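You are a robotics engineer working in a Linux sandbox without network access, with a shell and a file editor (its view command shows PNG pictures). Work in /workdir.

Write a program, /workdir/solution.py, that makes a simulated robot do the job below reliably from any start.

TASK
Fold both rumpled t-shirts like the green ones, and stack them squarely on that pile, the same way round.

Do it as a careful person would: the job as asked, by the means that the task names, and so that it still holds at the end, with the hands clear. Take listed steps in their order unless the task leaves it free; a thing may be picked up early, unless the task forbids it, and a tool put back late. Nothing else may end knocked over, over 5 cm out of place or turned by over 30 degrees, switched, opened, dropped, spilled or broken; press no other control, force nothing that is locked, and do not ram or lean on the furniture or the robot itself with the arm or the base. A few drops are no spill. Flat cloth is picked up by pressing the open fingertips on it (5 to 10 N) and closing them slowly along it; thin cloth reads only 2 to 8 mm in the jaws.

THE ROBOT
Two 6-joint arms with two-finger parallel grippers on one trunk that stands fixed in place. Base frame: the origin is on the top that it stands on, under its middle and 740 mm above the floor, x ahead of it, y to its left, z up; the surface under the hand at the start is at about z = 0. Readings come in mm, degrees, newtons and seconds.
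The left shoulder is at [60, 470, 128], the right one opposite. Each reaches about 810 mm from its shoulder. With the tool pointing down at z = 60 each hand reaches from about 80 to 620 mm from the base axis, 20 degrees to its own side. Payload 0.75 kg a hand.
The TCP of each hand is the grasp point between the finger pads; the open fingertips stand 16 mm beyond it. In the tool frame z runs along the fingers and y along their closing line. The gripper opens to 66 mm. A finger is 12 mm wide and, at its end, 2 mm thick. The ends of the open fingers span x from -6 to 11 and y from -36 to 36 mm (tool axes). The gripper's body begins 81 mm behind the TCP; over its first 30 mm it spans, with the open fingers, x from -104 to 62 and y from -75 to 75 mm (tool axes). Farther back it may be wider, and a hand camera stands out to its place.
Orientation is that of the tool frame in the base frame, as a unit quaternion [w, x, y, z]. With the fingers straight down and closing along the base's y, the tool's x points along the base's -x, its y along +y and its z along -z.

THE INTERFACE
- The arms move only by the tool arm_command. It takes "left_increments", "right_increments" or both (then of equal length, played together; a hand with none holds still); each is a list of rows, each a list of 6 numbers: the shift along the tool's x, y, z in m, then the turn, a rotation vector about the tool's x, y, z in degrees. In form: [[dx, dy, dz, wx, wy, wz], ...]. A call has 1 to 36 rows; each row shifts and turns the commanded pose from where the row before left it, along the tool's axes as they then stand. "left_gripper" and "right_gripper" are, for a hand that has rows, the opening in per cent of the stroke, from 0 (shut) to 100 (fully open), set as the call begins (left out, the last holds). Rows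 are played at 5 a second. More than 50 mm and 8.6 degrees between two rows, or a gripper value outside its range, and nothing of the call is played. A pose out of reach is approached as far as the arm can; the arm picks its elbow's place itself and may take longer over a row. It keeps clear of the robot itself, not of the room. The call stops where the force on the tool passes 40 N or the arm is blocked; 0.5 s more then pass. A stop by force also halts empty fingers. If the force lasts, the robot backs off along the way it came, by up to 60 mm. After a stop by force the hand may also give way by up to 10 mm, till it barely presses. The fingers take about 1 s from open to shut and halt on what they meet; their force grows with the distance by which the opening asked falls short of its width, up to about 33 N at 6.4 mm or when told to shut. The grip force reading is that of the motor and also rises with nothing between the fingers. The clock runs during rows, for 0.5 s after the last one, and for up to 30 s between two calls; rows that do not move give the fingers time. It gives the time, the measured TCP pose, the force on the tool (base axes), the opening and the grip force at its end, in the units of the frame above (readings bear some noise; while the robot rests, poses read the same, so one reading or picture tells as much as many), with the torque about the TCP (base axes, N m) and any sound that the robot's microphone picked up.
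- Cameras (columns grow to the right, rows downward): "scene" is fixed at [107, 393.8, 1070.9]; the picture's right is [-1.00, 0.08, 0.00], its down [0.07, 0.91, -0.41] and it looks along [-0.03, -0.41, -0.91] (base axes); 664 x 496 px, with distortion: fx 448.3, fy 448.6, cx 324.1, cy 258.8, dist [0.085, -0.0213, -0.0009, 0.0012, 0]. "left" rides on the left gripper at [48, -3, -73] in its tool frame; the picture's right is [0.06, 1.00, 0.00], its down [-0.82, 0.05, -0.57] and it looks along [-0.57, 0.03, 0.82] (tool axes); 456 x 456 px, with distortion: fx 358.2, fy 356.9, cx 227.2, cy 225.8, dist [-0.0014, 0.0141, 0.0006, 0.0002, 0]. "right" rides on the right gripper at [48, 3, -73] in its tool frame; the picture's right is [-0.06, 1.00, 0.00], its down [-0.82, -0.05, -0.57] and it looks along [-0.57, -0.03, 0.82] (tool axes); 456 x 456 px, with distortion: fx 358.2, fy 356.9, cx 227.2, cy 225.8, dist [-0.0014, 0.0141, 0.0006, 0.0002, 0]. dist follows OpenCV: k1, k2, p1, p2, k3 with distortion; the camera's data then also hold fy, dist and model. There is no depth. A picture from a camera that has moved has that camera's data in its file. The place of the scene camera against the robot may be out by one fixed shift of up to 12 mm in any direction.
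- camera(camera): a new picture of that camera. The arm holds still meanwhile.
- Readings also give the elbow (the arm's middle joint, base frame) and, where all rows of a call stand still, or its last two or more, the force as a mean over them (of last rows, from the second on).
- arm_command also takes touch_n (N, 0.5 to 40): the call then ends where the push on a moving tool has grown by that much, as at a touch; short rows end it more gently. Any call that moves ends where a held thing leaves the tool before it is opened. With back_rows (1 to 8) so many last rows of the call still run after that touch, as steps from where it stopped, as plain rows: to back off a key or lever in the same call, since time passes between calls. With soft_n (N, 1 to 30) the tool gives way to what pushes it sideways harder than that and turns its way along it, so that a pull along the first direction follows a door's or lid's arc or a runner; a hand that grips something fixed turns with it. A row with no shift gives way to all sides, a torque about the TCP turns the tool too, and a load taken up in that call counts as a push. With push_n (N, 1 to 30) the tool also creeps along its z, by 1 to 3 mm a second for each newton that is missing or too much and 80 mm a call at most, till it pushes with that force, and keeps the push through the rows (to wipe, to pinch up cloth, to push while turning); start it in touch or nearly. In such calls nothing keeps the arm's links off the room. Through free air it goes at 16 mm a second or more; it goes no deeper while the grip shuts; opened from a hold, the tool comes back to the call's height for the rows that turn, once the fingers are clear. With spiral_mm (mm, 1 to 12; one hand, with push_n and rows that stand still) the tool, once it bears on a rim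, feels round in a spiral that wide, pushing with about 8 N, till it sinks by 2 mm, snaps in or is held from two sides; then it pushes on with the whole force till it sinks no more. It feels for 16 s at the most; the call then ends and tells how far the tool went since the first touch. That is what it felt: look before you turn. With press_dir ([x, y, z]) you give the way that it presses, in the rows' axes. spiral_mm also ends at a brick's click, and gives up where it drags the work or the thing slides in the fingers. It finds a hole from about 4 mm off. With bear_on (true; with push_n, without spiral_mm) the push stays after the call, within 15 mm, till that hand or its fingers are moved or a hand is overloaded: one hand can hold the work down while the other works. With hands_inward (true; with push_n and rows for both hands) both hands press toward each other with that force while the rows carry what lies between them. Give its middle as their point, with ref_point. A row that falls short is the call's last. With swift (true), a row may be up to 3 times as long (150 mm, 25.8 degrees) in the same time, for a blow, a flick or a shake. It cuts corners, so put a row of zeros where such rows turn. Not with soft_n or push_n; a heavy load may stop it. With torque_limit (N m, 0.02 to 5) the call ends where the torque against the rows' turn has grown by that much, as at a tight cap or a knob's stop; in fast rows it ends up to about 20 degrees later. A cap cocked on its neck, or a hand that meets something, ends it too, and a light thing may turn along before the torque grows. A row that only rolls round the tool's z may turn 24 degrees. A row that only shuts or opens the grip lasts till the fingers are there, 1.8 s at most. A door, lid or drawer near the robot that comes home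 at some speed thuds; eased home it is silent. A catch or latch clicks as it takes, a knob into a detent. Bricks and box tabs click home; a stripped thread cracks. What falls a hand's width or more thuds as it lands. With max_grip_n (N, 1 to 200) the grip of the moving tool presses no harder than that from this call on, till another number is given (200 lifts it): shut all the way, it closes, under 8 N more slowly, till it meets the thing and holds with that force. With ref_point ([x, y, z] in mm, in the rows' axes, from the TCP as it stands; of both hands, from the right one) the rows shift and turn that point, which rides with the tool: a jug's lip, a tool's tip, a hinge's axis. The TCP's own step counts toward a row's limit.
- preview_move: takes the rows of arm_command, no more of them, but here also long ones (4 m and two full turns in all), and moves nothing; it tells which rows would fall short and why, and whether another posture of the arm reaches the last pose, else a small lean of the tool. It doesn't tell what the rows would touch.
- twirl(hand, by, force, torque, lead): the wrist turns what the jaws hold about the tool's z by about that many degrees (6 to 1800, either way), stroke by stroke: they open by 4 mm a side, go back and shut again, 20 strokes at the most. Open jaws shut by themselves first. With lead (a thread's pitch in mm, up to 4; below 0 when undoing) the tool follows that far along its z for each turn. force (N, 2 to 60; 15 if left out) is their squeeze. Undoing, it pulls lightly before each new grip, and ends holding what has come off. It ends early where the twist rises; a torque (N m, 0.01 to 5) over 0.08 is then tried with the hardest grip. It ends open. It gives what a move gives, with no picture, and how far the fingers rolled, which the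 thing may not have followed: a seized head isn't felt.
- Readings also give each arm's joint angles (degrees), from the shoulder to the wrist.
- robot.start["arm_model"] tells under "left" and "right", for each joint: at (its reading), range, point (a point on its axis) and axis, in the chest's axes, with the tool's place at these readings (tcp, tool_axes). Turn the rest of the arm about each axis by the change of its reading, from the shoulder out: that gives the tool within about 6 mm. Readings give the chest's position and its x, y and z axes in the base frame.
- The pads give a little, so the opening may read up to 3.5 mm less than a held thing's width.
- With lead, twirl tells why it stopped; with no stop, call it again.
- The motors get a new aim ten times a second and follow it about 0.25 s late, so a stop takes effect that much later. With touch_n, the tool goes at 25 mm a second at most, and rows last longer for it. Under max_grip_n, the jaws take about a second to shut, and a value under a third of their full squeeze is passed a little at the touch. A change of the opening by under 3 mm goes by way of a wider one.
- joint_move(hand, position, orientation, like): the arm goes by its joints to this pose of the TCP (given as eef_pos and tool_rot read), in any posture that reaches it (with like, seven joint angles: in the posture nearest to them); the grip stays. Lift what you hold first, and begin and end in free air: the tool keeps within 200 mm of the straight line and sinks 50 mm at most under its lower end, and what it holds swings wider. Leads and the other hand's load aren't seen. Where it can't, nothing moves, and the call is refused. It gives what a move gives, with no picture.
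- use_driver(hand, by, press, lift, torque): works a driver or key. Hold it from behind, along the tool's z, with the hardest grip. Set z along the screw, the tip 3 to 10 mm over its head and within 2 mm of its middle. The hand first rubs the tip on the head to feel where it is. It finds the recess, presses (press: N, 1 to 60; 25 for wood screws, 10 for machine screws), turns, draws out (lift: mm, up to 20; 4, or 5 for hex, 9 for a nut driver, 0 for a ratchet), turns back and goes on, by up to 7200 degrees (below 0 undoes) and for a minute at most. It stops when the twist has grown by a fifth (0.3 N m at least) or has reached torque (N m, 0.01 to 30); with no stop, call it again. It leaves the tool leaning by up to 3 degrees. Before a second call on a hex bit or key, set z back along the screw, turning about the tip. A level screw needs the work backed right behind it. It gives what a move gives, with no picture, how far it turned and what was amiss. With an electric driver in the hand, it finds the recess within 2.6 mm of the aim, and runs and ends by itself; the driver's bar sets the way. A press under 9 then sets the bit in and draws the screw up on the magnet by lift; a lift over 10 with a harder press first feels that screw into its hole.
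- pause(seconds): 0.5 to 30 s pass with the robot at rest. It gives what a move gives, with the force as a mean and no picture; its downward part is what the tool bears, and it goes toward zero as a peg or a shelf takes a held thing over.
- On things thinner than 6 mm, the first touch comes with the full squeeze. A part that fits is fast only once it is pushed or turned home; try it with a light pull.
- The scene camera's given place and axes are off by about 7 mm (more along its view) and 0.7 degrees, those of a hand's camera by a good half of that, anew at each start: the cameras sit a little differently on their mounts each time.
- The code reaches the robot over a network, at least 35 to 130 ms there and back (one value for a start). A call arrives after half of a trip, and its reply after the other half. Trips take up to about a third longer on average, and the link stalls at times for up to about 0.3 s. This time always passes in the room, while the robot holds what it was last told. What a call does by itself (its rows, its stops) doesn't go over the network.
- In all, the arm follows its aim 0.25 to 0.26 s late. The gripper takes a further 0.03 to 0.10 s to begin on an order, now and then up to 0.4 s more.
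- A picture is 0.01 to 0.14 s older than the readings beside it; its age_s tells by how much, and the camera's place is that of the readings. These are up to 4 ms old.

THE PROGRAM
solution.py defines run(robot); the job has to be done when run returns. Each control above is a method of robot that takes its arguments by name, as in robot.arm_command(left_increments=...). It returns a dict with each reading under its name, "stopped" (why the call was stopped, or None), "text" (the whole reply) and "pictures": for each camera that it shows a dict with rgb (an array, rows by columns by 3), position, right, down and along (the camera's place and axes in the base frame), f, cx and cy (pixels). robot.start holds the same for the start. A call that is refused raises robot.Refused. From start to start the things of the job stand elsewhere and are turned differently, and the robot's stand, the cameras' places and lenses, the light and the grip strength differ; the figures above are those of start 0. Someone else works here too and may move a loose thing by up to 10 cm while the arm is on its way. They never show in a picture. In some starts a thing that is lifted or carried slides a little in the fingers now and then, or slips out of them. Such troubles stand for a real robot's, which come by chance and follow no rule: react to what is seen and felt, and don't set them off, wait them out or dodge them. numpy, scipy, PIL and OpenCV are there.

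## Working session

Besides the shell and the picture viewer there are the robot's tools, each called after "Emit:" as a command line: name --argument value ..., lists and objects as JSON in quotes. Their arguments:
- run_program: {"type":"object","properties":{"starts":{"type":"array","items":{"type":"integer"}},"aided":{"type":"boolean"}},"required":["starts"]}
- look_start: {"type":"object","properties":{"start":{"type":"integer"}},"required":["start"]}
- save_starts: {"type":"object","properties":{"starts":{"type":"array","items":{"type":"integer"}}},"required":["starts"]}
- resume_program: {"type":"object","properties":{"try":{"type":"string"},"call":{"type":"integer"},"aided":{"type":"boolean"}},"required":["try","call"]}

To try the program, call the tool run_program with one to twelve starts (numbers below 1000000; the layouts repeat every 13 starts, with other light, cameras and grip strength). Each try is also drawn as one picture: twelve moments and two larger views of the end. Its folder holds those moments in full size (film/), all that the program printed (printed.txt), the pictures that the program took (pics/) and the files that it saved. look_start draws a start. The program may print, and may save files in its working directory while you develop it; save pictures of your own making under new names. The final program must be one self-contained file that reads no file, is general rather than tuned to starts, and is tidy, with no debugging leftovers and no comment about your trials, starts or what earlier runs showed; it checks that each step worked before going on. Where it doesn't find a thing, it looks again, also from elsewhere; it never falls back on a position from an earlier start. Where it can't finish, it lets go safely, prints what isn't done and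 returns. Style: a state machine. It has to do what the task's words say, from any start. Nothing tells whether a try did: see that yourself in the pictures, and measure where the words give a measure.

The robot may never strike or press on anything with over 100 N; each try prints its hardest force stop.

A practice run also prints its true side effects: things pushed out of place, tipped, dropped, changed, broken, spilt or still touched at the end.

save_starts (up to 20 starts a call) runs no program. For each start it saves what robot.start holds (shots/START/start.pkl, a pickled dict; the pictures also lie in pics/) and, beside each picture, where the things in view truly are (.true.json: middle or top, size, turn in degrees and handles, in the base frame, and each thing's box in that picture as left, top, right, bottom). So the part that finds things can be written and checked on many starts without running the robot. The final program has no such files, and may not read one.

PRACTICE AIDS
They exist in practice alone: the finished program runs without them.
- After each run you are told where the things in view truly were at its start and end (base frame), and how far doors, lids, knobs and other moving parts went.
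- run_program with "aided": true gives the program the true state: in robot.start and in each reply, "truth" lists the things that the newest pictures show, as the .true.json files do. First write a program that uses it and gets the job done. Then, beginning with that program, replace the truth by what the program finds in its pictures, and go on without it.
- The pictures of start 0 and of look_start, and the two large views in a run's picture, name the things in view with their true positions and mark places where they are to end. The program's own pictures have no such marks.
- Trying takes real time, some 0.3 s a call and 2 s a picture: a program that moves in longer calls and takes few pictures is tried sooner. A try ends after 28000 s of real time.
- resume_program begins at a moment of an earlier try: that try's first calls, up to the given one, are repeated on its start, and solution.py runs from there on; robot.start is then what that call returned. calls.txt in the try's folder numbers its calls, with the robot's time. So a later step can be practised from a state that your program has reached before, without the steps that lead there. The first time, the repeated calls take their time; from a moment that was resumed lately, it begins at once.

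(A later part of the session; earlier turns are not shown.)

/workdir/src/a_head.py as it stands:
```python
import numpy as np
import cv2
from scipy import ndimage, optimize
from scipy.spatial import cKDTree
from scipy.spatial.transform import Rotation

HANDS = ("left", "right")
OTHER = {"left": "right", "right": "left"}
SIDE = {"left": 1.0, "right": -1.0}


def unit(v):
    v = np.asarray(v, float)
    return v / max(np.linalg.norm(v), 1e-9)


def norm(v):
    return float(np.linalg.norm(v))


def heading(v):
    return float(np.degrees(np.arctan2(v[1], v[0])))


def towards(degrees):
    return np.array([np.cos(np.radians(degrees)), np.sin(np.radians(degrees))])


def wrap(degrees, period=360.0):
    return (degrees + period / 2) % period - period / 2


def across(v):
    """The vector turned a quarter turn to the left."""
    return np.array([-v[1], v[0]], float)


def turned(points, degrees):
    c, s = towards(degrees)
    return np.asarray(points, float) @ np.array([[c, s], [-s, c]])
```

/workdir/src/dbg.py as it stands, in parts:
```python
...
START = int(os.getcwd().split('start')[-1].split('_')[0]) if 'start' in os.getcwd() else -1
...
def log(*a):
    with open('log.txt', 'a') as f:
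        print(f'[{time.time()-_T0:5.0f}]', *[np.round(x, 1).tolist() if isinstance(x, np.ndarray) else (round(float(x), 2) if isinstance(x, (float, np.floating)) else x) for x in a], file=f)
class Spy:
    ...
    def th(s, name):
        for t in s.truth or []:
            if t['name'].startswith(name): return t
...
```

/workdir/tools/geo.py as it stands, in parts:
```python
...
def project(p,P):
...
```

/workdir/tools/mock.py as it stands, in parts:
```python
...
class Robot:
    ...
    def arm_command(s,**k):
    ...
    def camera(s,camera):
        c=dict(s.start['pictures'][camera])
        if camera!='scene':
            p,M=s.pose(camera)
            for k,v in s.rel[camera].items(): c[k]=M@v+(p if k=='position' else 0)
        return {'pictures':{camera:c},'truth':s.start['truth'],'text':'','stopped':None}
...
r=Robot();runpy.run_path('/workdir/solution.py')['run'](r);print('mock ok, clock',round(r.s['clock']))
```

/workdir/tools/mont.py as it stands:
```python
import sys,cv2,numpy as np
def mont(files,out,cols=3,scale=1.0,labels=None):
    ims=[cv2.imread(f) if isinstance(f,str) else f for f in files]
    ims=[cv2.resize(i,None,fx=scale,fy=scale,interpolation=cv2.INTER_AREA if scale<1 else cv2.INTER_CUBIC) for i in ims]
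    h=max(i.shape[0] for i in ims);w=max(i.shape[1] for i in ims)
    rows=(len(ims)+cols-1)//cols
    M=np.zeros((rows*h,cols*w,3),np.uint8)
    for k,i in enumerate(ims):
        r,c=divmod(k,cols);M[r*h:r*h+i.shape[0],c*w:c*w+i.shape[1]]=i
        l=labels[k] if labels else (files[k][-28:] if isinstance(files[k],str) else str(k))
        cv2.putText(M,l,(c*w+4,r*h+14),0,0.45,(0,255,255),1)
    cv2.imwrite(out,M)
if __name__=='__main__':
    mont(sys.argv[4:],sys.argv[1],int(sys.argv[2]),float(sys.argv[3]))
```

View /workdir/pics/m1.png

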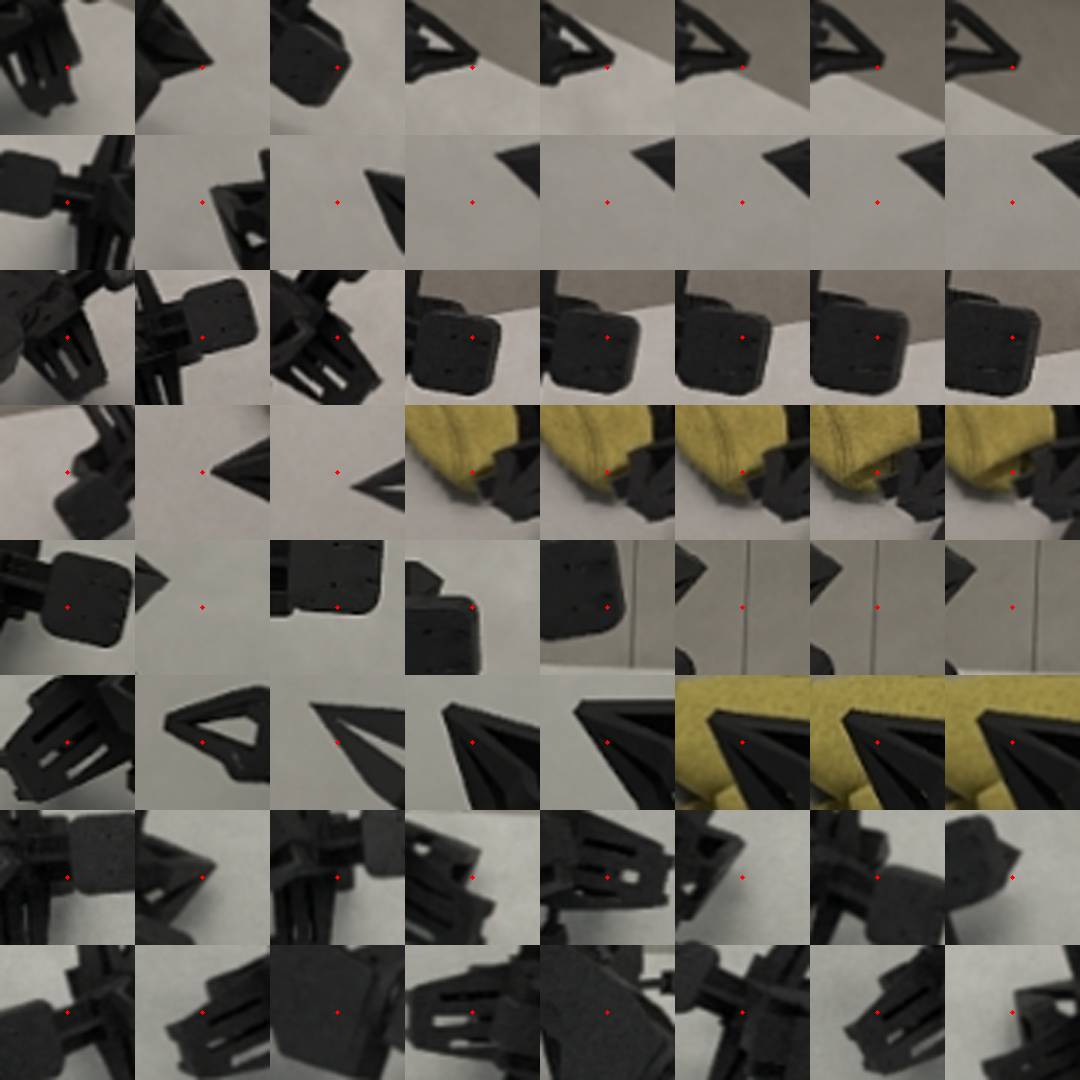

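```bash
cd /workdir; grep -v " pic " runs/006_start1/log.txt | cut -c1-210 | head -20; grep -E "^\[ *[0-9]+\] (left|right)" runs/006_start12/log.txt | cut -c1-200| head -12; python3 -c "
import pickle
d=pickle.load(open('runs/006_start1/rec/009_scene.pkl','rb')) if 0 else None
"; grep -A3 "#22" runs/006_start1/log.txt | cut -c1-200 | head -2
```

```text
[    4]    #1 t=5.2 l n=19 p=[402.5, 120.3, 33.2] F=[1.0, -0.5, 2.1] o=0.0 ff=24.2 left_gripper=0 right_gripper=0 
[    4]    #1 t=5.2 r n=19 p=[402.8, -149.8, 34.3] F=[0.2, -0.3, 1.6] o=0.0 ff=23.6 left_gripper=0 right_gripper=0 
[    4] left [400.0, 120.0, 30.0, -43.9, 17.4, -17.9] [2.5, 0.3, 3.2] -43.1 [45.8, 20.5, 0.0, 104.8, -1.2, 29.9, 2.5]
[    4] right [400.0, -150.0, 30.0, 115.3, 18.2, 17.1] [2.8, 0.2, 4.3] 114.06 [43.3, 17.3, 0.0, 110.0, -1.3, 27.6, -71.0]
[    9]    #3 t=10.5 l n=36 p=[244.7, 91.8, 123.0] F=[0.7, -3.3, 0.1] o=0.0 ff=24.2 left_gripper=0 right_gripper=0 
[    9]    #3 t=10.5 r n=36 p=[144.6, -208.6, 128.1] F=[0.9, 1.9, 0.9] o=0.0 ff=23.1 left_gripper=0 right_gripper=0 
[    9]       text: right hand out of reach, approached as far as the arm can: row 22 (row 22: the arm can't take that pose from this posture; short by 0.0 mm and 4.0 degrees)
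[   11]    #4 t=11.5 l n=2 p=[243.1, 91.5, 98.3] F=[0.3, -0.2, 1.8] o=0.0 ff=24.1 left_gripper=0 right_gripper=0 
[   11]    #4 t=11.5 r n=2 p=[144.2, -216.7, 94.0] F=[-0.5, -0.8, -1.5] o=0.0 ff=23.3 left_gripper=0 right_gripper=0 
[   11] left [230.0, 90.0, 30.0, -122.8, 18.4, -41.1] [13.1, 1.5, 68.3] -117.3 [64.2, -2.1, 0.0, 130.5, 0.0, 8.2, -53.1]
[   11] right [130.0, -220.0, 30.0, 146.2, 13.7, 49.1] [14.2, 3.3, 64.0] 147.03 [71.1, -33.2, 0.0, 157.5, 2.7, 13.9, -75.4]
[   16]    #6 t=16.1 l n=36 p=[264.0, 71.7, 190.3] F=[-1.3, 3.2, -1.1] o=0.0 ff=24.2 left_gripper=0 right_gripper=0 
[   16]    #6 t=16.1 r n=36 p=[153.4, -208.3, 190.6] F=[0.1, 0.6, -2.6] o=0.0 ff=23.6 left_gripper=0 right_gripper=0 
[   16]       text: right hand out of reach, approached as far as the arm can: row 18 (row 18: the arm can't take that pose from this posture; short by 0.0 mm and 8.0 degrees)
[   18]    #7 t=17.8 l n=5 p=[297.4, 35.2, 104.5] F=[0.3, -1.3, 1.6] o=0.0 ff=24.2 left_gripper=0 right_gripper=0 
[   18]    #7 t=17.8 r n=5 p=[176.2, -112.8, 173.4] F=[-2.7, -1.4, 0.1] o=0.0 ff=23.6 left_gripper=0 right_gripper=0 
[   18] left [330.0, -20.0, 30.0, -91.3, 12.1, -21.9] [-32.6, 55.2, 74.5] -107.38 [61.1, 10.9, 0.0, 108.1, 1.4, 24.9, -46.0]
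[   18] right [150.0, -260.0, 30.0, 54.6, 1.8, 4.1] [26.2, 147.2, 143.4] 85.89 [59.8, -13.2, 0.0, 152.1, -34.8, -43.7, -13.9]
[   23]    #9 t=23.0 l n=36 p=[379.8, 45.8, 215.0] F=[0.1, -1.1, 1.5] o=0.0 ff=23.5 left_gripper=0 right_gripper=0 
[   23]    #9 t=23.0 r n=36 p=[122.3, -179.5, 259.8] F=[-1.7, -2.2, 1.4] o=0.0 ff=23.5 left_gripper=0 right_gripper=0 
[    3] left [400.0, 120.0, 30.0, -85.7, 17.4, -17.9] [1.7, 1.2, 3.9] -84.49 [45.8, 20.2, 0.0, 105.2, -1.2, 29.6, -38.9]
[    3] right [400.0, -150.0, 30.0, 114.7, 18.2, 17.1] [3.3, 0.7, 3.9] 113.95 [43.2, 17.5, 0.0, 109.6, -1.0, 28.2, -70.9]
[   11] left [230.0, 90.0, 30.0, -115.6, 18.4, -41.1] [12.9, 2.6, 0.7] -113.24 [64.1, 8.4, 0.0, 134.9, -0.5, -6.6, -49.1]
[   11] right [130.0, -220.0, 30.0, 23.0, 13.8, 49.1] [13.1, -44.8, 14.1] 14.25 [72.6, -26.1, 0.0, 156.2, -10.3, 29.7, 53.7]
[   17] left [330.0, -20.0, 30.0, -85.2, 12.1, -21.9] [15.8, 6.2, -2.1] -83.03 [59.5, 33.5, 0.0, 82.9, -0.2, 40.6, -23.6]
[   17] right [150.0, -260.0, 30.0, 23.7, 1.8, 4.1] [14.0, -33.2, 35.4] 10.33 [69.7, -0.6, 0.0, 129.4, -10.7, 78.2, 49.2]
[   24] left [430.0, 0.0, 30.0, -24.5, 27.8, -35.4] [14.2, 9.6, -8.2] -21.86 [50.2, 34.4, 0.0, 90.9, -1.1, 11.8, 28.3]
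[   24] right [200.0, -200.0, 30.0, 1.0, 20.7, 39.9] [10.9, -51.6, 4.3] -19.44 [64.6, -11.0, 0.0, 145.5, -22.7, 33.6, 74.8]
[   33] left [200.0, -40.0, 30.0, -11.2, 6.6, -24.1] [17.1, 0.1, -0.7] -9.88 [72.8, 28.5, 0.0, 91.6, 0.6, 36.8, 63.0]
[   33] right [430.0, -220.0, 30.0, 91.3, 20.7, 14.0] [11.4, -43.1, 10.5] 68.98 [40.2, 21.7, 0.0, 101.7, -31.3, 58.1, -40.5]
[   37] left [338.6, 110.1, 34.8, -131.9, 25.5, -33.0] [0.0, 0.0, 0.0] -132.36 [52.3, 12.5, 0.0, 126.0, 0.4, -0.3, -80.1]
[   37] right [312.7, -172.8, 19.7, 69.2, 23.7, 6.7] [0.0, 0.0, 0.0] 34.23 [57.9, 10.1, 0.0, 124.7, -33.3, 30.7, 15.4]
[   37]    #22 t=34.0 l n=13 p=[152.6, 409.3, 214.6] F=[-1.0, -0.7, 0.5] o=65.9 ff=0.1  STOP stopped in row 12 (left hand): the arm was blocked; the commanded pose is now the measured one
[   37]    #22 t=34.0 r n=13 p=[325.9, -279.1, 276.7] F=[4.0, 0.6, 0.0] o=65.9 ff=0.0  STOP stopped in row 12 (left hand): the arm was blocked; the commanded pose is now the measured one
```

```bash
cd /workdir; cat > tools/c2.py <<'E'
import sys,glob;sys.path.insert(0,'tools')
from geo import *
from mont import mont
ims=[];lab=[]
fs=[f'shots/{s}/pics/000_scene.png' for s in (0,2,4,7,9,17)]+glob.glob('runs/004_start5/pics/00[59]*.png')+glob.glob('runs/004_start7/pics/005*.png')+glob.glob('runs/004_start6/pics/005*.png')+glob.glob('runs/004_start12/pics/006*.png')+['shots/0/pics/000_right.png']
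for f in fs:
    im=cv2.GaussianBlur(cv2.imread(f).astype(np.float32),(0,0),0.8)
    L=np.log(im+4);a=L[...,2]-L[...,1];b=L[...,0]-L[...,1]
    H=np.full((300,300,3),255,np.uint8)
    for k in range(0,300,50): H[k]=220;H[:,k]=220
    H[np.clip(100-b*100,0,299).astype(int),np.clip(150+a*100,0,299).astype(int)]=im
    ims.append(H);lab.append(f[-30:])
mont(ims,'pics/m1.png',4,1,lab)
E
python3 tools/c2.py; python3 tools/mont.py pics/m2.png 6 0.5 shots/{1,2,3,4,5,6}/pics/000_left.png shots/{1,2,3,4,5,6}/pics/000_right.png
```

```text
(no output)
```

View /workdir/pics/m1.png

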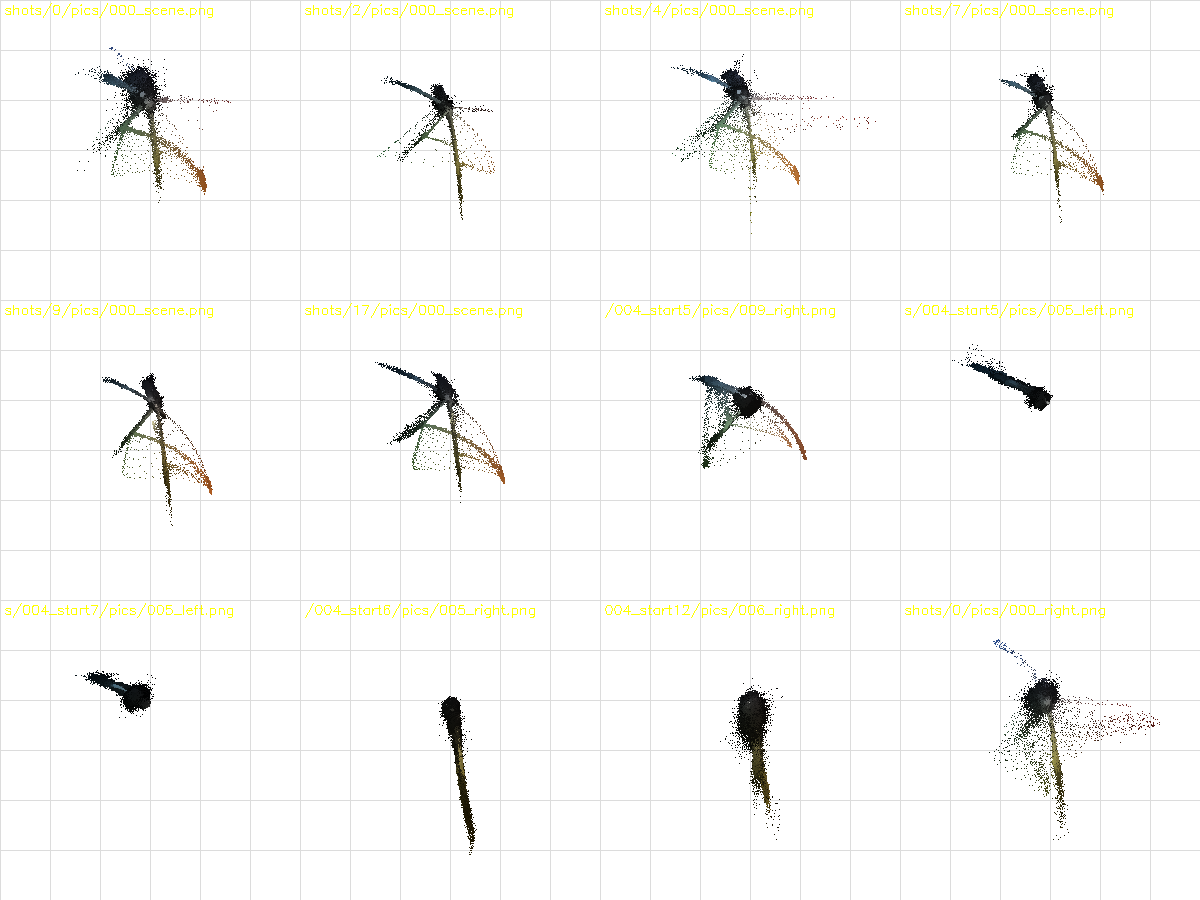

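View /workdir/pics/m2.png

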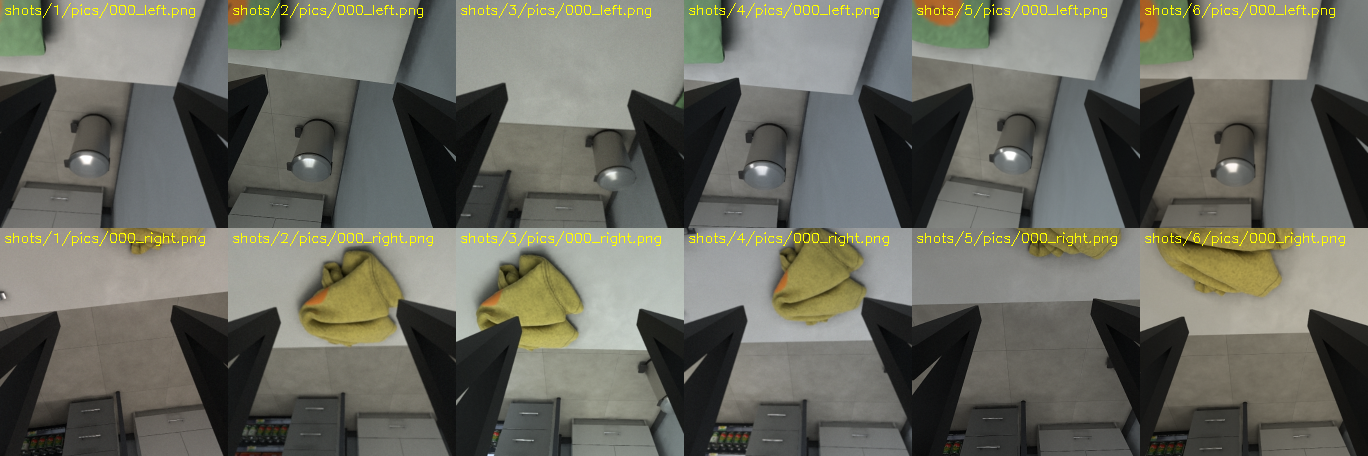

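```bash
cd /workdir; cat > tools/c3.py <<'E'
import sys,glob;sys.path.insert(0,'tools')
from geo import *
from scipy.spatial.transform import Rotation as R
out=[]
for s in range(20):
  d=pickle.load(open(f'shots/{s}/start.pkl','rb'))
  for h in ('left','right'):
    p=d['pictures'][h];q=d[h+'_tool_rot'];M=R.from_quat([*q[1:],q[0]]).as_matrix();T=np.array(d[h+'_eef_pos'])
    g=cv2.GaussianBlur(p['rgb'].max(2),(0,0),1.0);row=[]
    for sg in(-1,1):
        u,v=project(p,T+M@[6,sg*33,16]).astype(int)
        w=g[v-45:v+46,u-45:u+46];th=np.percentile(w,5)+0.3*(np.percentile(w,70)-np.percentile(w,5))
        m=(w<th).astype(np.uint8);n,l,st,_=cv2.connectedComponentsWithStats(m);k=1+np.argmax(st[1:,4])
        yy,xx=np.nonzero(l==k);i=np.argmax(-yy*1.0-sg*xx*0.6);uu,vv=u-45+xx[i],v-45+yy[i]
        ray=p['along']+p['right']*(uu-p['cx'])/p['f']+p['down']*(vv-p['cy'])/p['fy'];o=M.T@(p['position']-T);r=M.T@ray
        row+=list((o+r*(16-o[2])/r[2])[:2])
    out.append(row);
out=np.array(out);print(out[:12].round(1));print(np.median(out,0),out.mean(0),out.std(0),(out[:,3]-out[:,1]).std(),(out[:,2]-out[:,0]).std())
E
python3 tools/c3.py
```

```text
[[ 11.  -33.6  10.5  31.9]
 [  9.4 -27.2   9.6  35.5]
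 [  8.1 -32.4   7.6  35. ]
 [  5.1 -30.8   4.9  33.4]
 [  7.4 -41.6   6.6  30. ]
 [  8.1 -35.2   8.4  31.3]
 [  2.5 -35.4   2.3  35.3]
 [  2.6 -29.3   2.8  38.4]
 [  5.3 -33.    5.6  35. ]
 [  9.3 -30.8  10.   34.2]
 [  2.3 -30.3   2.5  35.2]
 [  8.7 -24.7   8.7  37.1]]
[  8.20738814 -33.03147304   8.33318641  33.81179424] [  7.93186366 -32.86970961   7.9443872   33.50485171] [3.250087   3.14626991 3.30734552 2.51499674] 2.424120026464514 0.3308109655919843
```

```bash
cd /workdir && cat > src/b_arms.py <<'E'

# ---------------------------------------------------------------- the arms
# A pose is [x, y, z, yaw, lean, sway] in mm and degrees, and x, y, z is the
# point between the fingertips. Upright, the fingers point down, the hand camera
# looks toward the heading yaw, and the jaws close across that heading. Lean
# tips the fingers away from the arm's shoulder, sway tips them to its left.

UPPER_ARM, FOREARM, HAND_LENGTH = 306.0, 300.0, 216.0
FINGERTIPS = np.array([2.0, 0.0, 16.0])
STROKE = 66.0


class Blocked(Exception):
    """A move did not get to its end."""


def pose(xy, z, yaw, lean=0.0, sway=0.0):
    return np.array([xy[0], xy[1], z, yaw, lean, sway], float)


def tipping(lean, sway, bearing):
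    x, y = turned([lean, sway], bearing)
    return Rotation.from_rotvec([y, -x, 0.0], degrees=True).as_matrix()


class Arms:
    """Keeps the commanded poses and turns way points into rows."""

    def __init__(self, robot):
        self.robot = robot
        self.reading = robot.start
        chest = np.array(robot.start["chest position"])
        self.shoulder = {h: chest + robot.start["arm_model"][h]["point"][1] for h in HANDS}
        self.aim = {h: self.measured(h) for h in HANDS}
        self.sent = dict(self.aim)

    def axes(self, hand):
        w, x, y, z = self.reading[hand + "_tool_rot"]
        return Rotation.from_quat([x, y, z, w]).as_matrix()

    def tips(self, hand):
        return self.reading[hand + "_eef_pos"] + self.axes(hand) @ FINGERTIPS

    def opening(self, hand):
        return self.reading[hand + "_opening"]

    def force(self, hand):
        return np.array(self.reading[hand + "_contact_force"], float)

    def bearing(self, hand, xy):
        return heading(np.asarray(xy[:2]) - self.shoulder[hand][:2])

    def radius(self, hand, xy):
        return norm(np.asarray(xy[:2]) - self.shoulder[hand][:2])

    def tool_axes(self, hand, p):
        spin = Rotation.from_euler("z", p[3], degrees=True).as_matrix()
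        return tipping(p[4], p[5], self.bearing(hand, p)) @ spin @ np.diag([-1.0, 1.0, -1.0])

    def measured(self, hand):
        tips, axes = self.tips(hand), self.axes(hand)
        bearing = self.bearing(hand, tips)
        lean, sway = turned(unit(axes[:2, 2]), -bearing) * np.degrees(np.arccos(np.clip(-axes[2, 2], -1, 1)))
        yaw = heading(-(tipping(lean, sway, bearing).T @ axes)[:, 0])
        by_joints = bearing + SIDE[hand] * self.reading[hand + "_joint angles"][6]
        return pose(tips, tips[2], by_joints + wrap(yaw - by_joints), lean, sway)

    def strain(self, hand, p, leans):
        """How far (mm or degrees) the pose, with each of these leans, is beyond what the arm does with ease."""
        tilt = np.radians(turned(np.c_[leans, np.full(len(leans), p[5])], self.bearing(hand, p)))
        angle = np.linalg.norm(tilt, axis=1)
        fingers = np.c_[tilt * np.sinc(angle / np.pi)[:, None], -np.cos(angle)]
        wrist = p[:3] - HAND_LENGTH * fingers - self.shoulder[hand]
        span = np.linalg.norm(wrist, axis=1)
        radius = np.linalg.norm(wrist[:, :2], axis=1)
        out = wrist[:, :2] / radius[:, None]
        bend = np.arccos(np.clip((UPPER_ARM ** 2 + span ** 2 - FOREARM ** 2) / (2 * UPPER_ARM * span), -1, 1))
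        pitch = np.arctan2(radius, wrist[:, 2]) - bend
        elbow = UPPER_ARM * np.c_[out * np.sin(pitch)[:, None], np.cos(pitch)]
        wrist_bend = np.degrees(np.arccos(np.clip(((wrist - elbow) * fingers).sum(1) / FOREARM, -1, 1)))
        # The back of the upper arm stays over the table, since walls may stand beyond it.
        behind = np.maximum(25 - 300 * np.sin(pitch - 0.197), 0)
        beside = behind * np.abs(out[:, 1]) + 55 * np.abs(out[:, 0])
        ahead = wrist[:, :2] @ towards(self.bearing(hand, p))
        return np.max([span - 580, 150 - ahead, wrist_bend - 118, behind - 200, beside - 105, 0 * span], axis=0)

    def within_reach(self, hand, p):
        """The pose, with its lean changed as little as it takes for the arm to get there."""
        leans = p[4] + np.arange(-120.0, 120.5, 0.5)
        leans = leans[(leans > -50) & (leans < 115)]
        best = np.argmin(self.strain(hand, p, leans) * 100 + np.abs(leans - p[4]))
        return np.r_[p[:4], leans[best], p[5]]

    def between(self, hand, a, b, share, swing):
        p = a + (b - a) * share
        if swing:
            radius = self.radius(hand, a) * (1 - share) + self.radius(hand, b) * share
            bearing = self.bearing(hand, a) * (1 - share) + self.bearing(hand, b) * share
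            p[:2] = self.shoulder[hand][:2] + radius * towards(bearing)
        return self.within_reach(hand, p)

    def plan(self, ways, speed, swing):
        """Poses, one a row, that take the hands through their way points in step."""
        rows = {h: [] for h in ways}
        start = dict(self.aim)
        shares = np.linspace(0, 1, 13)
        for ends in zip(*ways.values()):
            ends = dict(zip(ways, ends))
            cost = np.full(len(shares) - 1, 1e-6)
            for h in ways:
                steps = np.diff([self.between(h, start[h], ends[h], s, swing) for s in shares], axis=0)
                cost = np.max([cost, np.linalg.norm(steps[:, :3], axis=1) / (speed / 5),
                               np.linalg.norm(steps[:, 3:], axis=1) / max(7.5, speed / 32)], axis=0)
            total = np.r_[0, np.cumsum(cost)]
            count = max(1, int(np.ceil(total[-1] - 0.02)))
            for share in np.interp(np.linspace(0, total[-1], count + 1)[1:], total, shares):
                for h in ways:
                    rows[h].append(self.between(h, start[h], ends[h], share, swing))
            start.update(ends)
        return rows

    def increments(self, rows, most_shift, most_turn):
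        """Rows for arm_command; a step that is too long for one row is split."""
        out = {h: [] for h in rows}
        last = dict(self.sent)
        for poses in zip(*rows.values()):
            steps = {}
            for h, p in zip(rows, poses):
                old, new = self.tool_axes(h, last[h]), self.tool_axes(h, p)
                steps[h] = (old, p[:3] - last[h][:3] - (new - old) @ FINGERTIPS,
                            Rotation.from_matrix(old.T @ new).as_rotvec(degrees=True))
                last[h] = p
            parts = 1 + int(max(max(norm(s) / most_shift, norm(t) / most_turn) for _, s, t in steps.values()))
            for h, (axes, shift, turn) in steps.items():
                for _ in range(parts):
                    out[h].append(np.r_[axes.T @ shift / 1000 / parts, turn / parts].tolist())
                    axes = axes @ Rotation.from_rotvec(turn / parts, degrees=True).as_matrix()
        return out

    def move(self, ways, speed=230.0, swing=False, jaws=None, wait=0, **options):
        """Takes each hand through its way point or list of them; jaws gives openings in mm.

        Tells whether a touch that was asked for ended the move, and raises Blocked if anything else did.
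        """
        ways = {h: np.atleast_2d(w).astype(float) for h, w in ways.items()}
        poses = self.plan(ways, speed, swing)
        scale = 3 if options.get("swift") else 1
        rows = self.increments(poses, 49.8 * scale, 8.55 * scale)
        before = dict(self.sent)
        for h in ways:
            rows[h] += [[0.0] * 6] * wait
            self.aim[h], self.sent[h] = ways[h][-1], poses[h][-1]
            if jaws and h in jaws:
                options[h + "_gripper"] = float(np.clip(100 * jaws[h] / STROKE, 0, 100))
        for first in range(0, len(next(iter(rows.values()))), 36):
            part = {h + "_increments": r[first:first + 36] for h, r in rows.items()}
            self.reading = self.robot.arm_command(**part, **options)
            why = self.reading["stopped"]
            if why and "as was asked" in why:
                for h in ways:
                    self.aim[h] = self.sent[h] = self.nearest_on_way(h, [before[h]] + poses[h])
                return True
            if why or "out of reach" in self.reading["text"]:
                for h in ways:
                    self.aim[h] = self.sent[h] = self.measured(h)
                raise Blocked(why or "a pose was out of reach")
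        return False

    def nearest_on_way(self, hand, way):
        dense = np.concatenate([np.linspace(a, b, 30) for a, b in zip(way, way[1:])])
        return dense[np.argmin(np.linalg.norm(dense[:, :3] - self.tips(hand), axis=1))]

    def stay(self, hands, **options):
        return self.move({h: self.aim[h] for h in hands}, **options)

    def shifted(self, hand, xy=(0.0, 0.0), z=0.0):
        return self.aim[hand] + [xy[0], xy[1], z, 0, 0, 0]

    def at_height(self, hand, z):
        return self.shifted(hand, z=z - self.aim[hand][2])

    def easy_yaw(self, hand, xy, yaw):
        """Of a yaw and its opposite, the one that twists the wrist less."""
        bearing = self.bearing(hand, xy)
        return bearing + wrap(yaw - bearing, 180.0)

E
cat > src/c_vision.py <<'E'

# ---------------------------------------------------------------- the cameras
# Pictures are laid onto a map of the table: rows run along x, columns along y.

CELL = 2.0
MAP_CORNER = np.array([-260.0, -720.0])
MAP_XY = MAP_CORNER + CELL * np.moveaxis(np.mgrid[:440, :670], 0, -1)
PRINT_HUE, PILE_HUE = -55.0, -128.0


def cell_of(xy):
    return np.clip(np.round((np.asarray(xy) - MAP_CORNER) / CELL).astype(int), 0, np.array(MAP_XY.shape[:2]) - 1)


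def read_map(values, xy):
    cells = cell_of(xy)
    return values[cells[..., 0], cells[..., 1]]


def disc(radius):
    size = 2 * int(round(radius / CELL)) + 1
    return cv2.getStructuringElement(cv2.MORPH_ELLIPSE, (size, size))


def morph(mask, operation, radius):
    return cv2.morphologyEx(mask.astype(np.uint8), operation, disc(radius)) > 0


def area(mask):
    return float(mask.sum()) * CELL ** 2


def blobs(mask, least_area):
    """The connected parts of a map, largest first."""
    _, labels, stats, _ = cv2.connectedComponentsWithStats(mask.astype(np.uint8))
    order = 1 + np.argsort(-stats[1:, cv2.CC_STAT_AREA])
    return [labels == k for k in order if stats[k, cv2.CC_STAT_AREA] * CELL ** 2 >= least_area]


def outline(mask):
    contours, _ = cv2.findContours(mask.astype(np.uint8), cv2.RETR_EXTERNAL, cv2.CHAIN_APPROX_NONE)
    return MAP_CORNER + CELL * max(contours, key=cv2.contourArea)[:, 0, ::-1]


class View:
    """A picture, with its colours told against the grey of the table."""

    def __init__(self, picture, shift=0.0):
        self.picture = picture
        self.position = np.array(picture["position"], float) + shift
        self.axes = np.array([picture["right"], picture["down"], picture["along"]], float)
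        self.focal = np.array([picture["f"], picture.get("fy", picture["f"])])
        self.centre = np.array([picture["cx"], picture["cy"]])
        self.rgb = cv2.GaussianBlur(np.asarray(picture["rgb"], np.float32), (0, 0), 0.7)
        logs = np.log(self.rgb + 4)
        self.chroma = logs[..., [0, 2]] - logs[..., [1]]
        self.light = self.rgb.max(axis=2)
        plain = (np.linalg.norm(self.chroma, axis=2) < 0.22) & (self.light > 60)
        if plain.sum() > 500:
            plain &= self.light >= np.percentile(self.light[plain], 60)
            self.chroma -= np.median(self.chroma[plain], axis=0)
            self.light /= np.median(self.light[plain])
        else:
            self.light /= np.percentile(self.light, 95)

    def pixels(self, points):
        x, y, z = np.moveaxis((points - self.position) @ self.axes.T, -1, 0)
        x, y = x / np.maximum(z, 1e-3), y / np.maximum(z, 1e-3)
        k1, k2, p1, p2, k3 = self.picture.get("dist", np.zeros(5))
        x, y = np.clip(x, -1.3, 1.3), np.clip(y, -1.1, 1.1)
        r2 = x * x + y * y
        gain = 1 + r2 * (k1 + r2 * (k2 + r2 * k3))
        bent = np.stack([x * gain + 2 * p1 * x * y + p2 * (r2 + 2 * x * x),
                         y * gain + 2 * p2 * x * y + p1 * (r2 + 2 * y * y)], axis=-1)
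        return bent * self.focal + self.centre

    def mapped(self, image, z):
        uv = self.pixels(np.dstack([MAP_XY, np.full(MAP_XY.shape[:2], z)])).astype(np.float32)
        return cv2.remap(np.asarray(image, np.float32), uv[..., 0], uv[..., 1], cv2.INTER_LINEAR)

    def coloured(self, hue, least, spread=22.0):
        along, aside = self.chroma @ towards(hue), np.abs(self.chroma @ towards(hue + 90))
        return (along > least) & (aside < along * np.tan(np.radians(spread))) & (self.light > 0.17)

    def sight(self, colour, z):
        """Maps, at the height z, of the cloth of this colour, of its print, and of what is surely not that cloth."""
        orange = self.coloured(PRINT_HUE, 0.55, 12.0)
        cloth = self.coloured(heading(colour), 0.45 * norm(colour))
        free = ~cloth & (self.light > 0.4)
        cloth, orange, free = np.moveaxis(self.mapped(np.dstack([cloth, orange, free]), z) > 0.5, -1, 0)
        parts = blobs(morph(cloth, cv2.MORPH_OPEN, 2), 300)
        cloth = np.any(parts, axis=0) if parts else np.zeros_like(cloth)
        near = morph(cloth, cv2.MORPH_DILATE, 6)
        printed = np.zeros_like(cloth)
        for spot in blobs(orange, 40):
            if (spot & near).any():
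                printed |= spot
        cloth |= morph(cloth | printed, cv2.MORPH_CLOSE, 14) & morph(printed, cv2.MORPH_DILATE, 30)
        return Sight(ndimage.binary_fill_holes(cloth), printed, free)


class Sight:
    """Where a shirt shows on the map of the table."""

    def __init__(self, cloth, printed, free):
        self.cloth, self.printed, self.free = cloth, printed, free & ~cloth
        self.signed = self.cloth.astype(np.float32) - self.free


def mount_error(arms, hand, picture):
    """Where the hand's camera truly sits against its given place (tool axes), from the open fingertips that it sees."""
    view, axes = View(picture), arms.axes(hand)
    half = arms.opening(hand) / 2 + 0.2
    corners = arms.tips(hand) + np.array([[6.0, -half, 0.0], [6.0, half, 0.0]]) @ axes.T
    seen = []
    for (u, v), inward in zip(view.pixels(corners).astype(int) - 45, (1, -1)):
        window = view.light[v:v + 91, u:u + 91]
        dark, bright = np.percentile(window, [5, 70])
        rows, columns = np.nonzero(blobs(window < dark + 0.3 * (bright - dark), 0)[0])
        best = np.argmax(0.6 * inward * columns - rows)
        seen.append([u + columns[best], v + rows[best]])

    def misfit(error):
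        return np.r_[(view.pixels(corners - axes @ error) - seen).ravel() / 2.0, error / 3.0]

    return optimize.least_squares(misfit, np.zeros(3)).x


def match(near, far, spot, guess, leeway):
    """The shift that takes the sight from afar onto the one from near by, round a spot of the near one.

    Also gives the share of that neighbourhood in which the two then agree.
    """
    size, slack = 40, 30
    row, column = (np.asarray(spot) - MAP_CORNER) / CELL
    centre = (np.asarray(spot) - guess - MAP_CORNER) / CELL
    wide = cv2.getRectSubPix(far.signed, (2 * (size + slack) + 1,) * 2, (float(centre[1]), float(centre[0])))
    steps = CELL * np.moveaxis(np.mgrid[-slack:slack + 1, -slack:slack + 1], 0, -1)
    weight = np.exp(-0.5 * ((CELL * np.mgrid[-size:size + 1, -size:size + 1]) ** 2).sum(0) / 40.0 ** 2)
    results = []
    for turn in (-6.0, -3.0, 0.0, 3.0, 6.0):
        warp = cv2.getRotationMatrix2D((float(column), float(row)), turn, 1.0)
        warp[:, 2] += [size - column, size - row]
        patch = (cv2.warpAffine(near.signed, warp, weight.shape) * weight).astype(np.float32)
        agree = cv2.matchTemplate(wide, patch, cv2.TM_CCORR) / max(np.abs(patch).sum(), 1.0)
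        score = agree - 0.01 * (steps ** 2).sum(-1) / leeway ** 2 - 0.0002 * turn ** 2
        best = np.unravel_index(np.argmax(score), score.shape)
        results.append((score[best], guess - steps[best], (1 + agree[best]) / 2))
    return max(results, key=lambda r: r[0])[1:]


class Eyes:
    """Takes pictures, and learns how far each arm's readings lie from the scene camera's map."""

    def __init__(self, robot, arms):
        self.robot, self.arms = robot, arms
        self.mount = {h: mount_error(arms, h, robot.start["pictures"][h]) for h in HANDS}
        self.offsets = []

    def view(self, camera):
        picture = self.robot.camera(camera=camera)["pictures"][camera]
        return View(picture, self.arms.axes(camera) @ self.mount[camera] if camera in HANDS else 0.0)

    def offset(self, hand, xy):
        """What to add to a place on the map to get this arm there, and how unsure that is."""
        def likeness(a, b):
            near = np.exp(-0.5 * norm(a[1] - b[1]) ** 2 / 500.0 ** 2)
            return near * (15.0 ** 2 + (a[0] == b[0]) * 10.0 ** 2)

        query = (hand, np.asarray(xy[:2], float))
        if not self.offsets:
            return np.zeros(2), np.sqrt(likeness(query, query))
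        among = np.array([[likeness(a, b) for b in self.offsets] for a in self.offsets])
        toward = np.array([likeness(query, a) for a in self.offsets])
        weights = np.linalg.solve(among + np.diag([a[3] ** 2 for a in self.offsets]), toward)
        return weights @ [a[2] for a in self.offsets], np.sqrt(likeness(query, query) - weights @ toward)

    def for_arm(self, hand, xy):
        return np.asarray(xy[:2], float) + self.offset(hand, xy)[0]

    def for_map(self, hand, xy):
        return np.asarray(xy[:2], float) - self.offset(hand, xy)[0]

    def learn(self, hand, xy, offset, doubt):
        self.offsets.append((hand, np.array(xy[:2], float), np.array(offset, float), doubt))


def find_colours(view):
    """The colours of the rumpled shirts: large, strongly coloured patches that are not the green pile."""
    strong = (np.linalg.norm(view.chroma, axis=2) > 0.3) & (view.light > 0.4)
    strong &= ~view.coloured(PILE_HUE, 0.1) & ~view.coloured(PRINT_HUE, 0.1, 14.0)
    chroma = view.mapped(view.chroma, 20.0)
    patches = blobs(morph(view.mapped(strong, 20.0) > 0.5, cv2.MORPH_OPEN, 8), 3000)
    colours = []
    for patch in patches:
        colour = np.median(chroma[patch], axis=0)
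        if all(abs(wrap(heading(colour) - heading(c))) > 25 for c in colours):
            colours.append(colour)
    return colours


def corners_of(sight, size=30.0):
    """Tips of the outline that point into free table: (place, inward direction, share of cloth round it)."""
    if not sight.cloth.any():
        return []
    kernel = disc(size).astype(np.float32) / disc(size).sum()
    line = outline(sight.cloth)
    share = 1 - read_map(cv2.filter2D(sight.free.astype(np.float32), -1, kernel), line)
    share = ndimage.gaussian_filter1d(share, 1.5, mode="wrap")
    points = MAP_XY[sight.cloth]
    found = []
    for k in np.nonzero((share == ndimage.minimum_filter1d(share, 21, mode="wrap")) & (share < 0.45))[0]:
        round_it = points[np.linalg.norm(points - line[k], axis=1) < 1.3 * size]
        found.append((line[k], unit(round_it.mean(axis=0) - line[k]), float(share[k])))
    return found

E
cat > src/e4.py <<'E'
class X:
    def __init__(s,robot):
        s.robot=robot;s.A=Arms(robot);s.E=Eyes(robot,s.A)
    def rest(s,h): return pose((380,SIDE[h]*470),230,0)
    def park(s,hands=HANDS):
        A=s.A;A.move({h:[A.at_height(h,max(130,A.aim[h][2])),s.rest(h)] for h in hands},swing=True,jaws={h:66 for h in hands})
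    def look(s,z=4): return s.E.view('scene').sight(s.colour,z)
    def pinch(s,grips,sight,gap=44,hover=35,push=6):
        A,E=s.A,s.E
        w={h:pose(E.for_arm(h,p) if sight else p,hover,A.easy_yaw(h,p,y)) for h,(p,y) in grips.items()}
        A.move({h:[A.at_height(h,max(110,A.aim[h][2])),w[h]+[0,0,110-hover,0,0,0],w[h]] for h in w},swing=True,jaws={h:gap for h in w})
        for h,(p,y) in grips.items():
            near=E.view(h).sight(s.colour,4);off=0
            if sight:
                g,u=E.offset(h,p);off,ag=match(near,sight,A.tips(h)[:2],g,u+6);E.learn(h,p,off,5)
                log('match',h,p,g,off,ag)
            w[h]=A.shifted(h,p+off-A.tips(h)[:2],14-A.tips(h)[2])
        A.move({h:[np.r_[w[h][:2],hover-5,w[h][3:]],w[h]] for h in w})
        A.stay(w,wait=3,push_n=push)
        A.stay(w,jaws={h:0 for h in w},push_n=push)
        for h in w:
            d=A.axes(h)[:,2];d=d*(d@(A.tips(h)-A.sent[h][:3])+1.5);A.sent[h]=A.sent[h]+[*d,0,0,0];A.aim[h]=A.aim[h]+[*d,0,0,0]
            log('pinched',h,A.tips(h),A.opening(h))
    def trail(s,h,jaws=None):
        A=s.A;o=OTHER[h];y0=-50-SIDE[h]*60;a=(290,y0);b=(270,y0+SIDE[h]*250)
        rel=A.aim[h][3]-A.bearing(h,A.aim[h])
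        wait=pose((380,SIDE[o]*400),230,-SIDE[o]*30)
        A.move({h:[A.at_height(h,max(A.aim[h][2]+100,150)),pose(a,530,A.bearing(h,a)+rel,70),pose(b,290,A.bearing(h,b)+rel,40)],o:[A.aim[o],wait,wait]},swing=True,jaws=jaws)
        log('err',A.measured(h)-A.sent[h])
        sg=s.look();log(s.robot.th(s.name))
        c=corners_of(sg);log([(a.tolist(),round(k,2)) for a,b_,k in c])
        p,d,k=max(c,key=lambda c:norm(c[0]-b) if SIDE[h]*(c[0][1]-b[1])<-60 else 0)
        s.pinch({o:(p+d*14,heading(d))},sg)
        return np.hypot(290,norm(p-b))
    def both(s,c,ang,D,z,yaws,lean=20):
        return {h:pose(np.array(c)+SIDE[h]*D/2*towards(ang+90),z,yaws[h],lean) for h in HANDS}
def seq(*ws): return {h:[w[h] for w in ws] for h in ws[0]}
def run(robot):
    robot=Spy(robot);s=X(robot);A,E=s.A,s.E;log(E.mount)
    s.name,h=('blue','left') if START%2 else ('yellow','right');o=OTHER[h]
    A.move({'left':s.rest('left'),'right':pose((380,-560),300,0)},swing=True)
    v=E.view('scene');cs=find_colours(v);log(cs)
    s.colour=max(cs,key=lambda c:c[1]*SIDE[h]);sg=v.sight(s.colour,6)
    c=[c for c in corners_of(sg) if A.radius(h,c[0])>230 and abs(c[0][1])<540 and norm(c[0])>170];log([(a.tolist(),round(k,2)) for a,b,k in c])
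    p,d,k=min(c,key=lambda c:c[2])
    s.pinch({h:(p+d*12,heading(d))},sg,hover=55)
    s.trail(h)
    A.move({o:A.at_height(o,130),h:A.shifted(h,(0,SIDE[h]*60),-150)})
    D=s.trail(o,{h:66})
    yaws={k:A.aim[k][3] for k in HANDS}
    A.move(s.both((350,-110),0,D,330,yaws));log('D',D)
    t=A.move(s.both((350,-110),0,D+180,330,yaws),touch_n=7,speed=25)
    D=norm(A.tips('left')-A.tips('right'));log('stretched',t,D);D-=15
    E.view('scene');log(robot.th(s.name))
    A.move(seq(s.both((560,-110),0,D,300,yaws),s.both((540,-110),0,D,100,yaws),s.both((210,-90),0,D,25,yaws,0)))
    A.stay(HANDS,jaws={k:50 for k in HANDS});s.park();s.look();t=robot.th(s.name);log(t)
    ks=np.array(t['own_corners'])[:,:2];ks=ks[:2] if START%4<2 else ks[2:];ks=ks[np.argsort(-ks[:,1])]
    g={}
    for k,q in zip(HANDS,ks):
        d=unit(np.array(t['centre'][:2])-q);g[k]=(q+d*18,heading(d))
    s.pinch(g,None);D=norm(ks[0]-ks[1])-36
    yaws={'left':-90,'right':90};D=230 if START%4<2 else 370
    A.move(seq({k:A.at_height(k,120) for k in HANDS},s.both((350,-110),0,D,420,yaws)))
    t=A.move(s.both((350,-110),0,D+120,420,yaws),touch_n=7,speed=25)
    D=norm(A.tips('left')-A.tips('right'));log('stretched',t,D);D-=12
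    E.view('scene');log(robot.th(s.name))
    A.move(seq(s.both((540,-60),0,D,350,yaws),s.both((530,-60),0,D,120,yaws),s.both((170,-90),0,D,25,yaws,0)))
    A.stay(HANDS,jaws={k:50 for k in HANDS});s.park();s.look();t=robot.th(s.name);log(t)
E
cat >> src/dbg.py <<'E'
def guard(f):
    def g(robot):
        import traceback
        try: f(robot)
        except Exception: log('CRASH', traceback.format_exc()); print('CRASH', traceback.format_exc()[-200:])
    return g
E
cat > tools/mk.sh <<'E'
cd /workdir; cat src/a_head.py src/b_arms.py src/c_vision.py src/dbg.py "$@" > solution.py; echo 'run=guard(run)' >> solution.py
E
sh tools/mk.sh src/e4.py; python3 tools/mock.py 12; python3 tools/mock.py 11; grep -v "#" /tmp/mock_start11/log.txt | cut -c1-300 | head
```

```text
mock ok, clock 80
mock ok, clock 79
[    0] {'left': array([-2.07851552,  1.00948486,  2.33895519]), 'right': array([-3.5531127 , -1.19019798, -3.03551685])}
[    0] [array([ 0.09033665, -0.60099936], dtype=float32), array([-0.3342712 ,  0.19555068], dtype=float32)]
[    0] [([-24.0, 204.0], 0.33), ([82.0, 166.0], 0.42), ([178.0, 220.0], 0.34)]
[    0] match left [-13.1, 209.1] [0.0, 0.0] [42.0, 26.0] 1.0
[    0] pinched left [28.9, 235.0, 14.0] 3
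[    0] err [0.1, -0.0, 1.5, 0.0, -0.0, -0.0]
[    0] {'name': 'blue t-shirt', 'centre': [40.0, 232.0, 22.0], 'corners': [[161.0, 192.0, 2.0], [102.0, 311.0, 7.0], [-45.0, 305.0, 13.0], [-34.0, 172.0, 4.0]], 'top_z': 60.0, 'own_corners': [[125.0, 253.0, 2.0], [32.0, 316.0, 1.0], [-24.0, 292.0, 1.0], [151.0, 184.0, 1.0]], 'lies_open': 0.26, 'nec
[    0] [([-24.0, 204.0], 0.33), ([80.0, 166.0], 0.42), ([178.0, 220.0], 0.34), ([154.0, 300.0], 0.44), ([118.0, 344.0], 0.4), ([46.0, 356.0], 0.44), ([-24.0, 346.0], 0.38), ([-52.0, 274.0], 0.43)]
[    0] match right [-11.4, 210.1] [27.0, 16.7] [87.0, 58.7] 0.97
[    0] pinched right [75.6, 268.8, 14.0] 3
```

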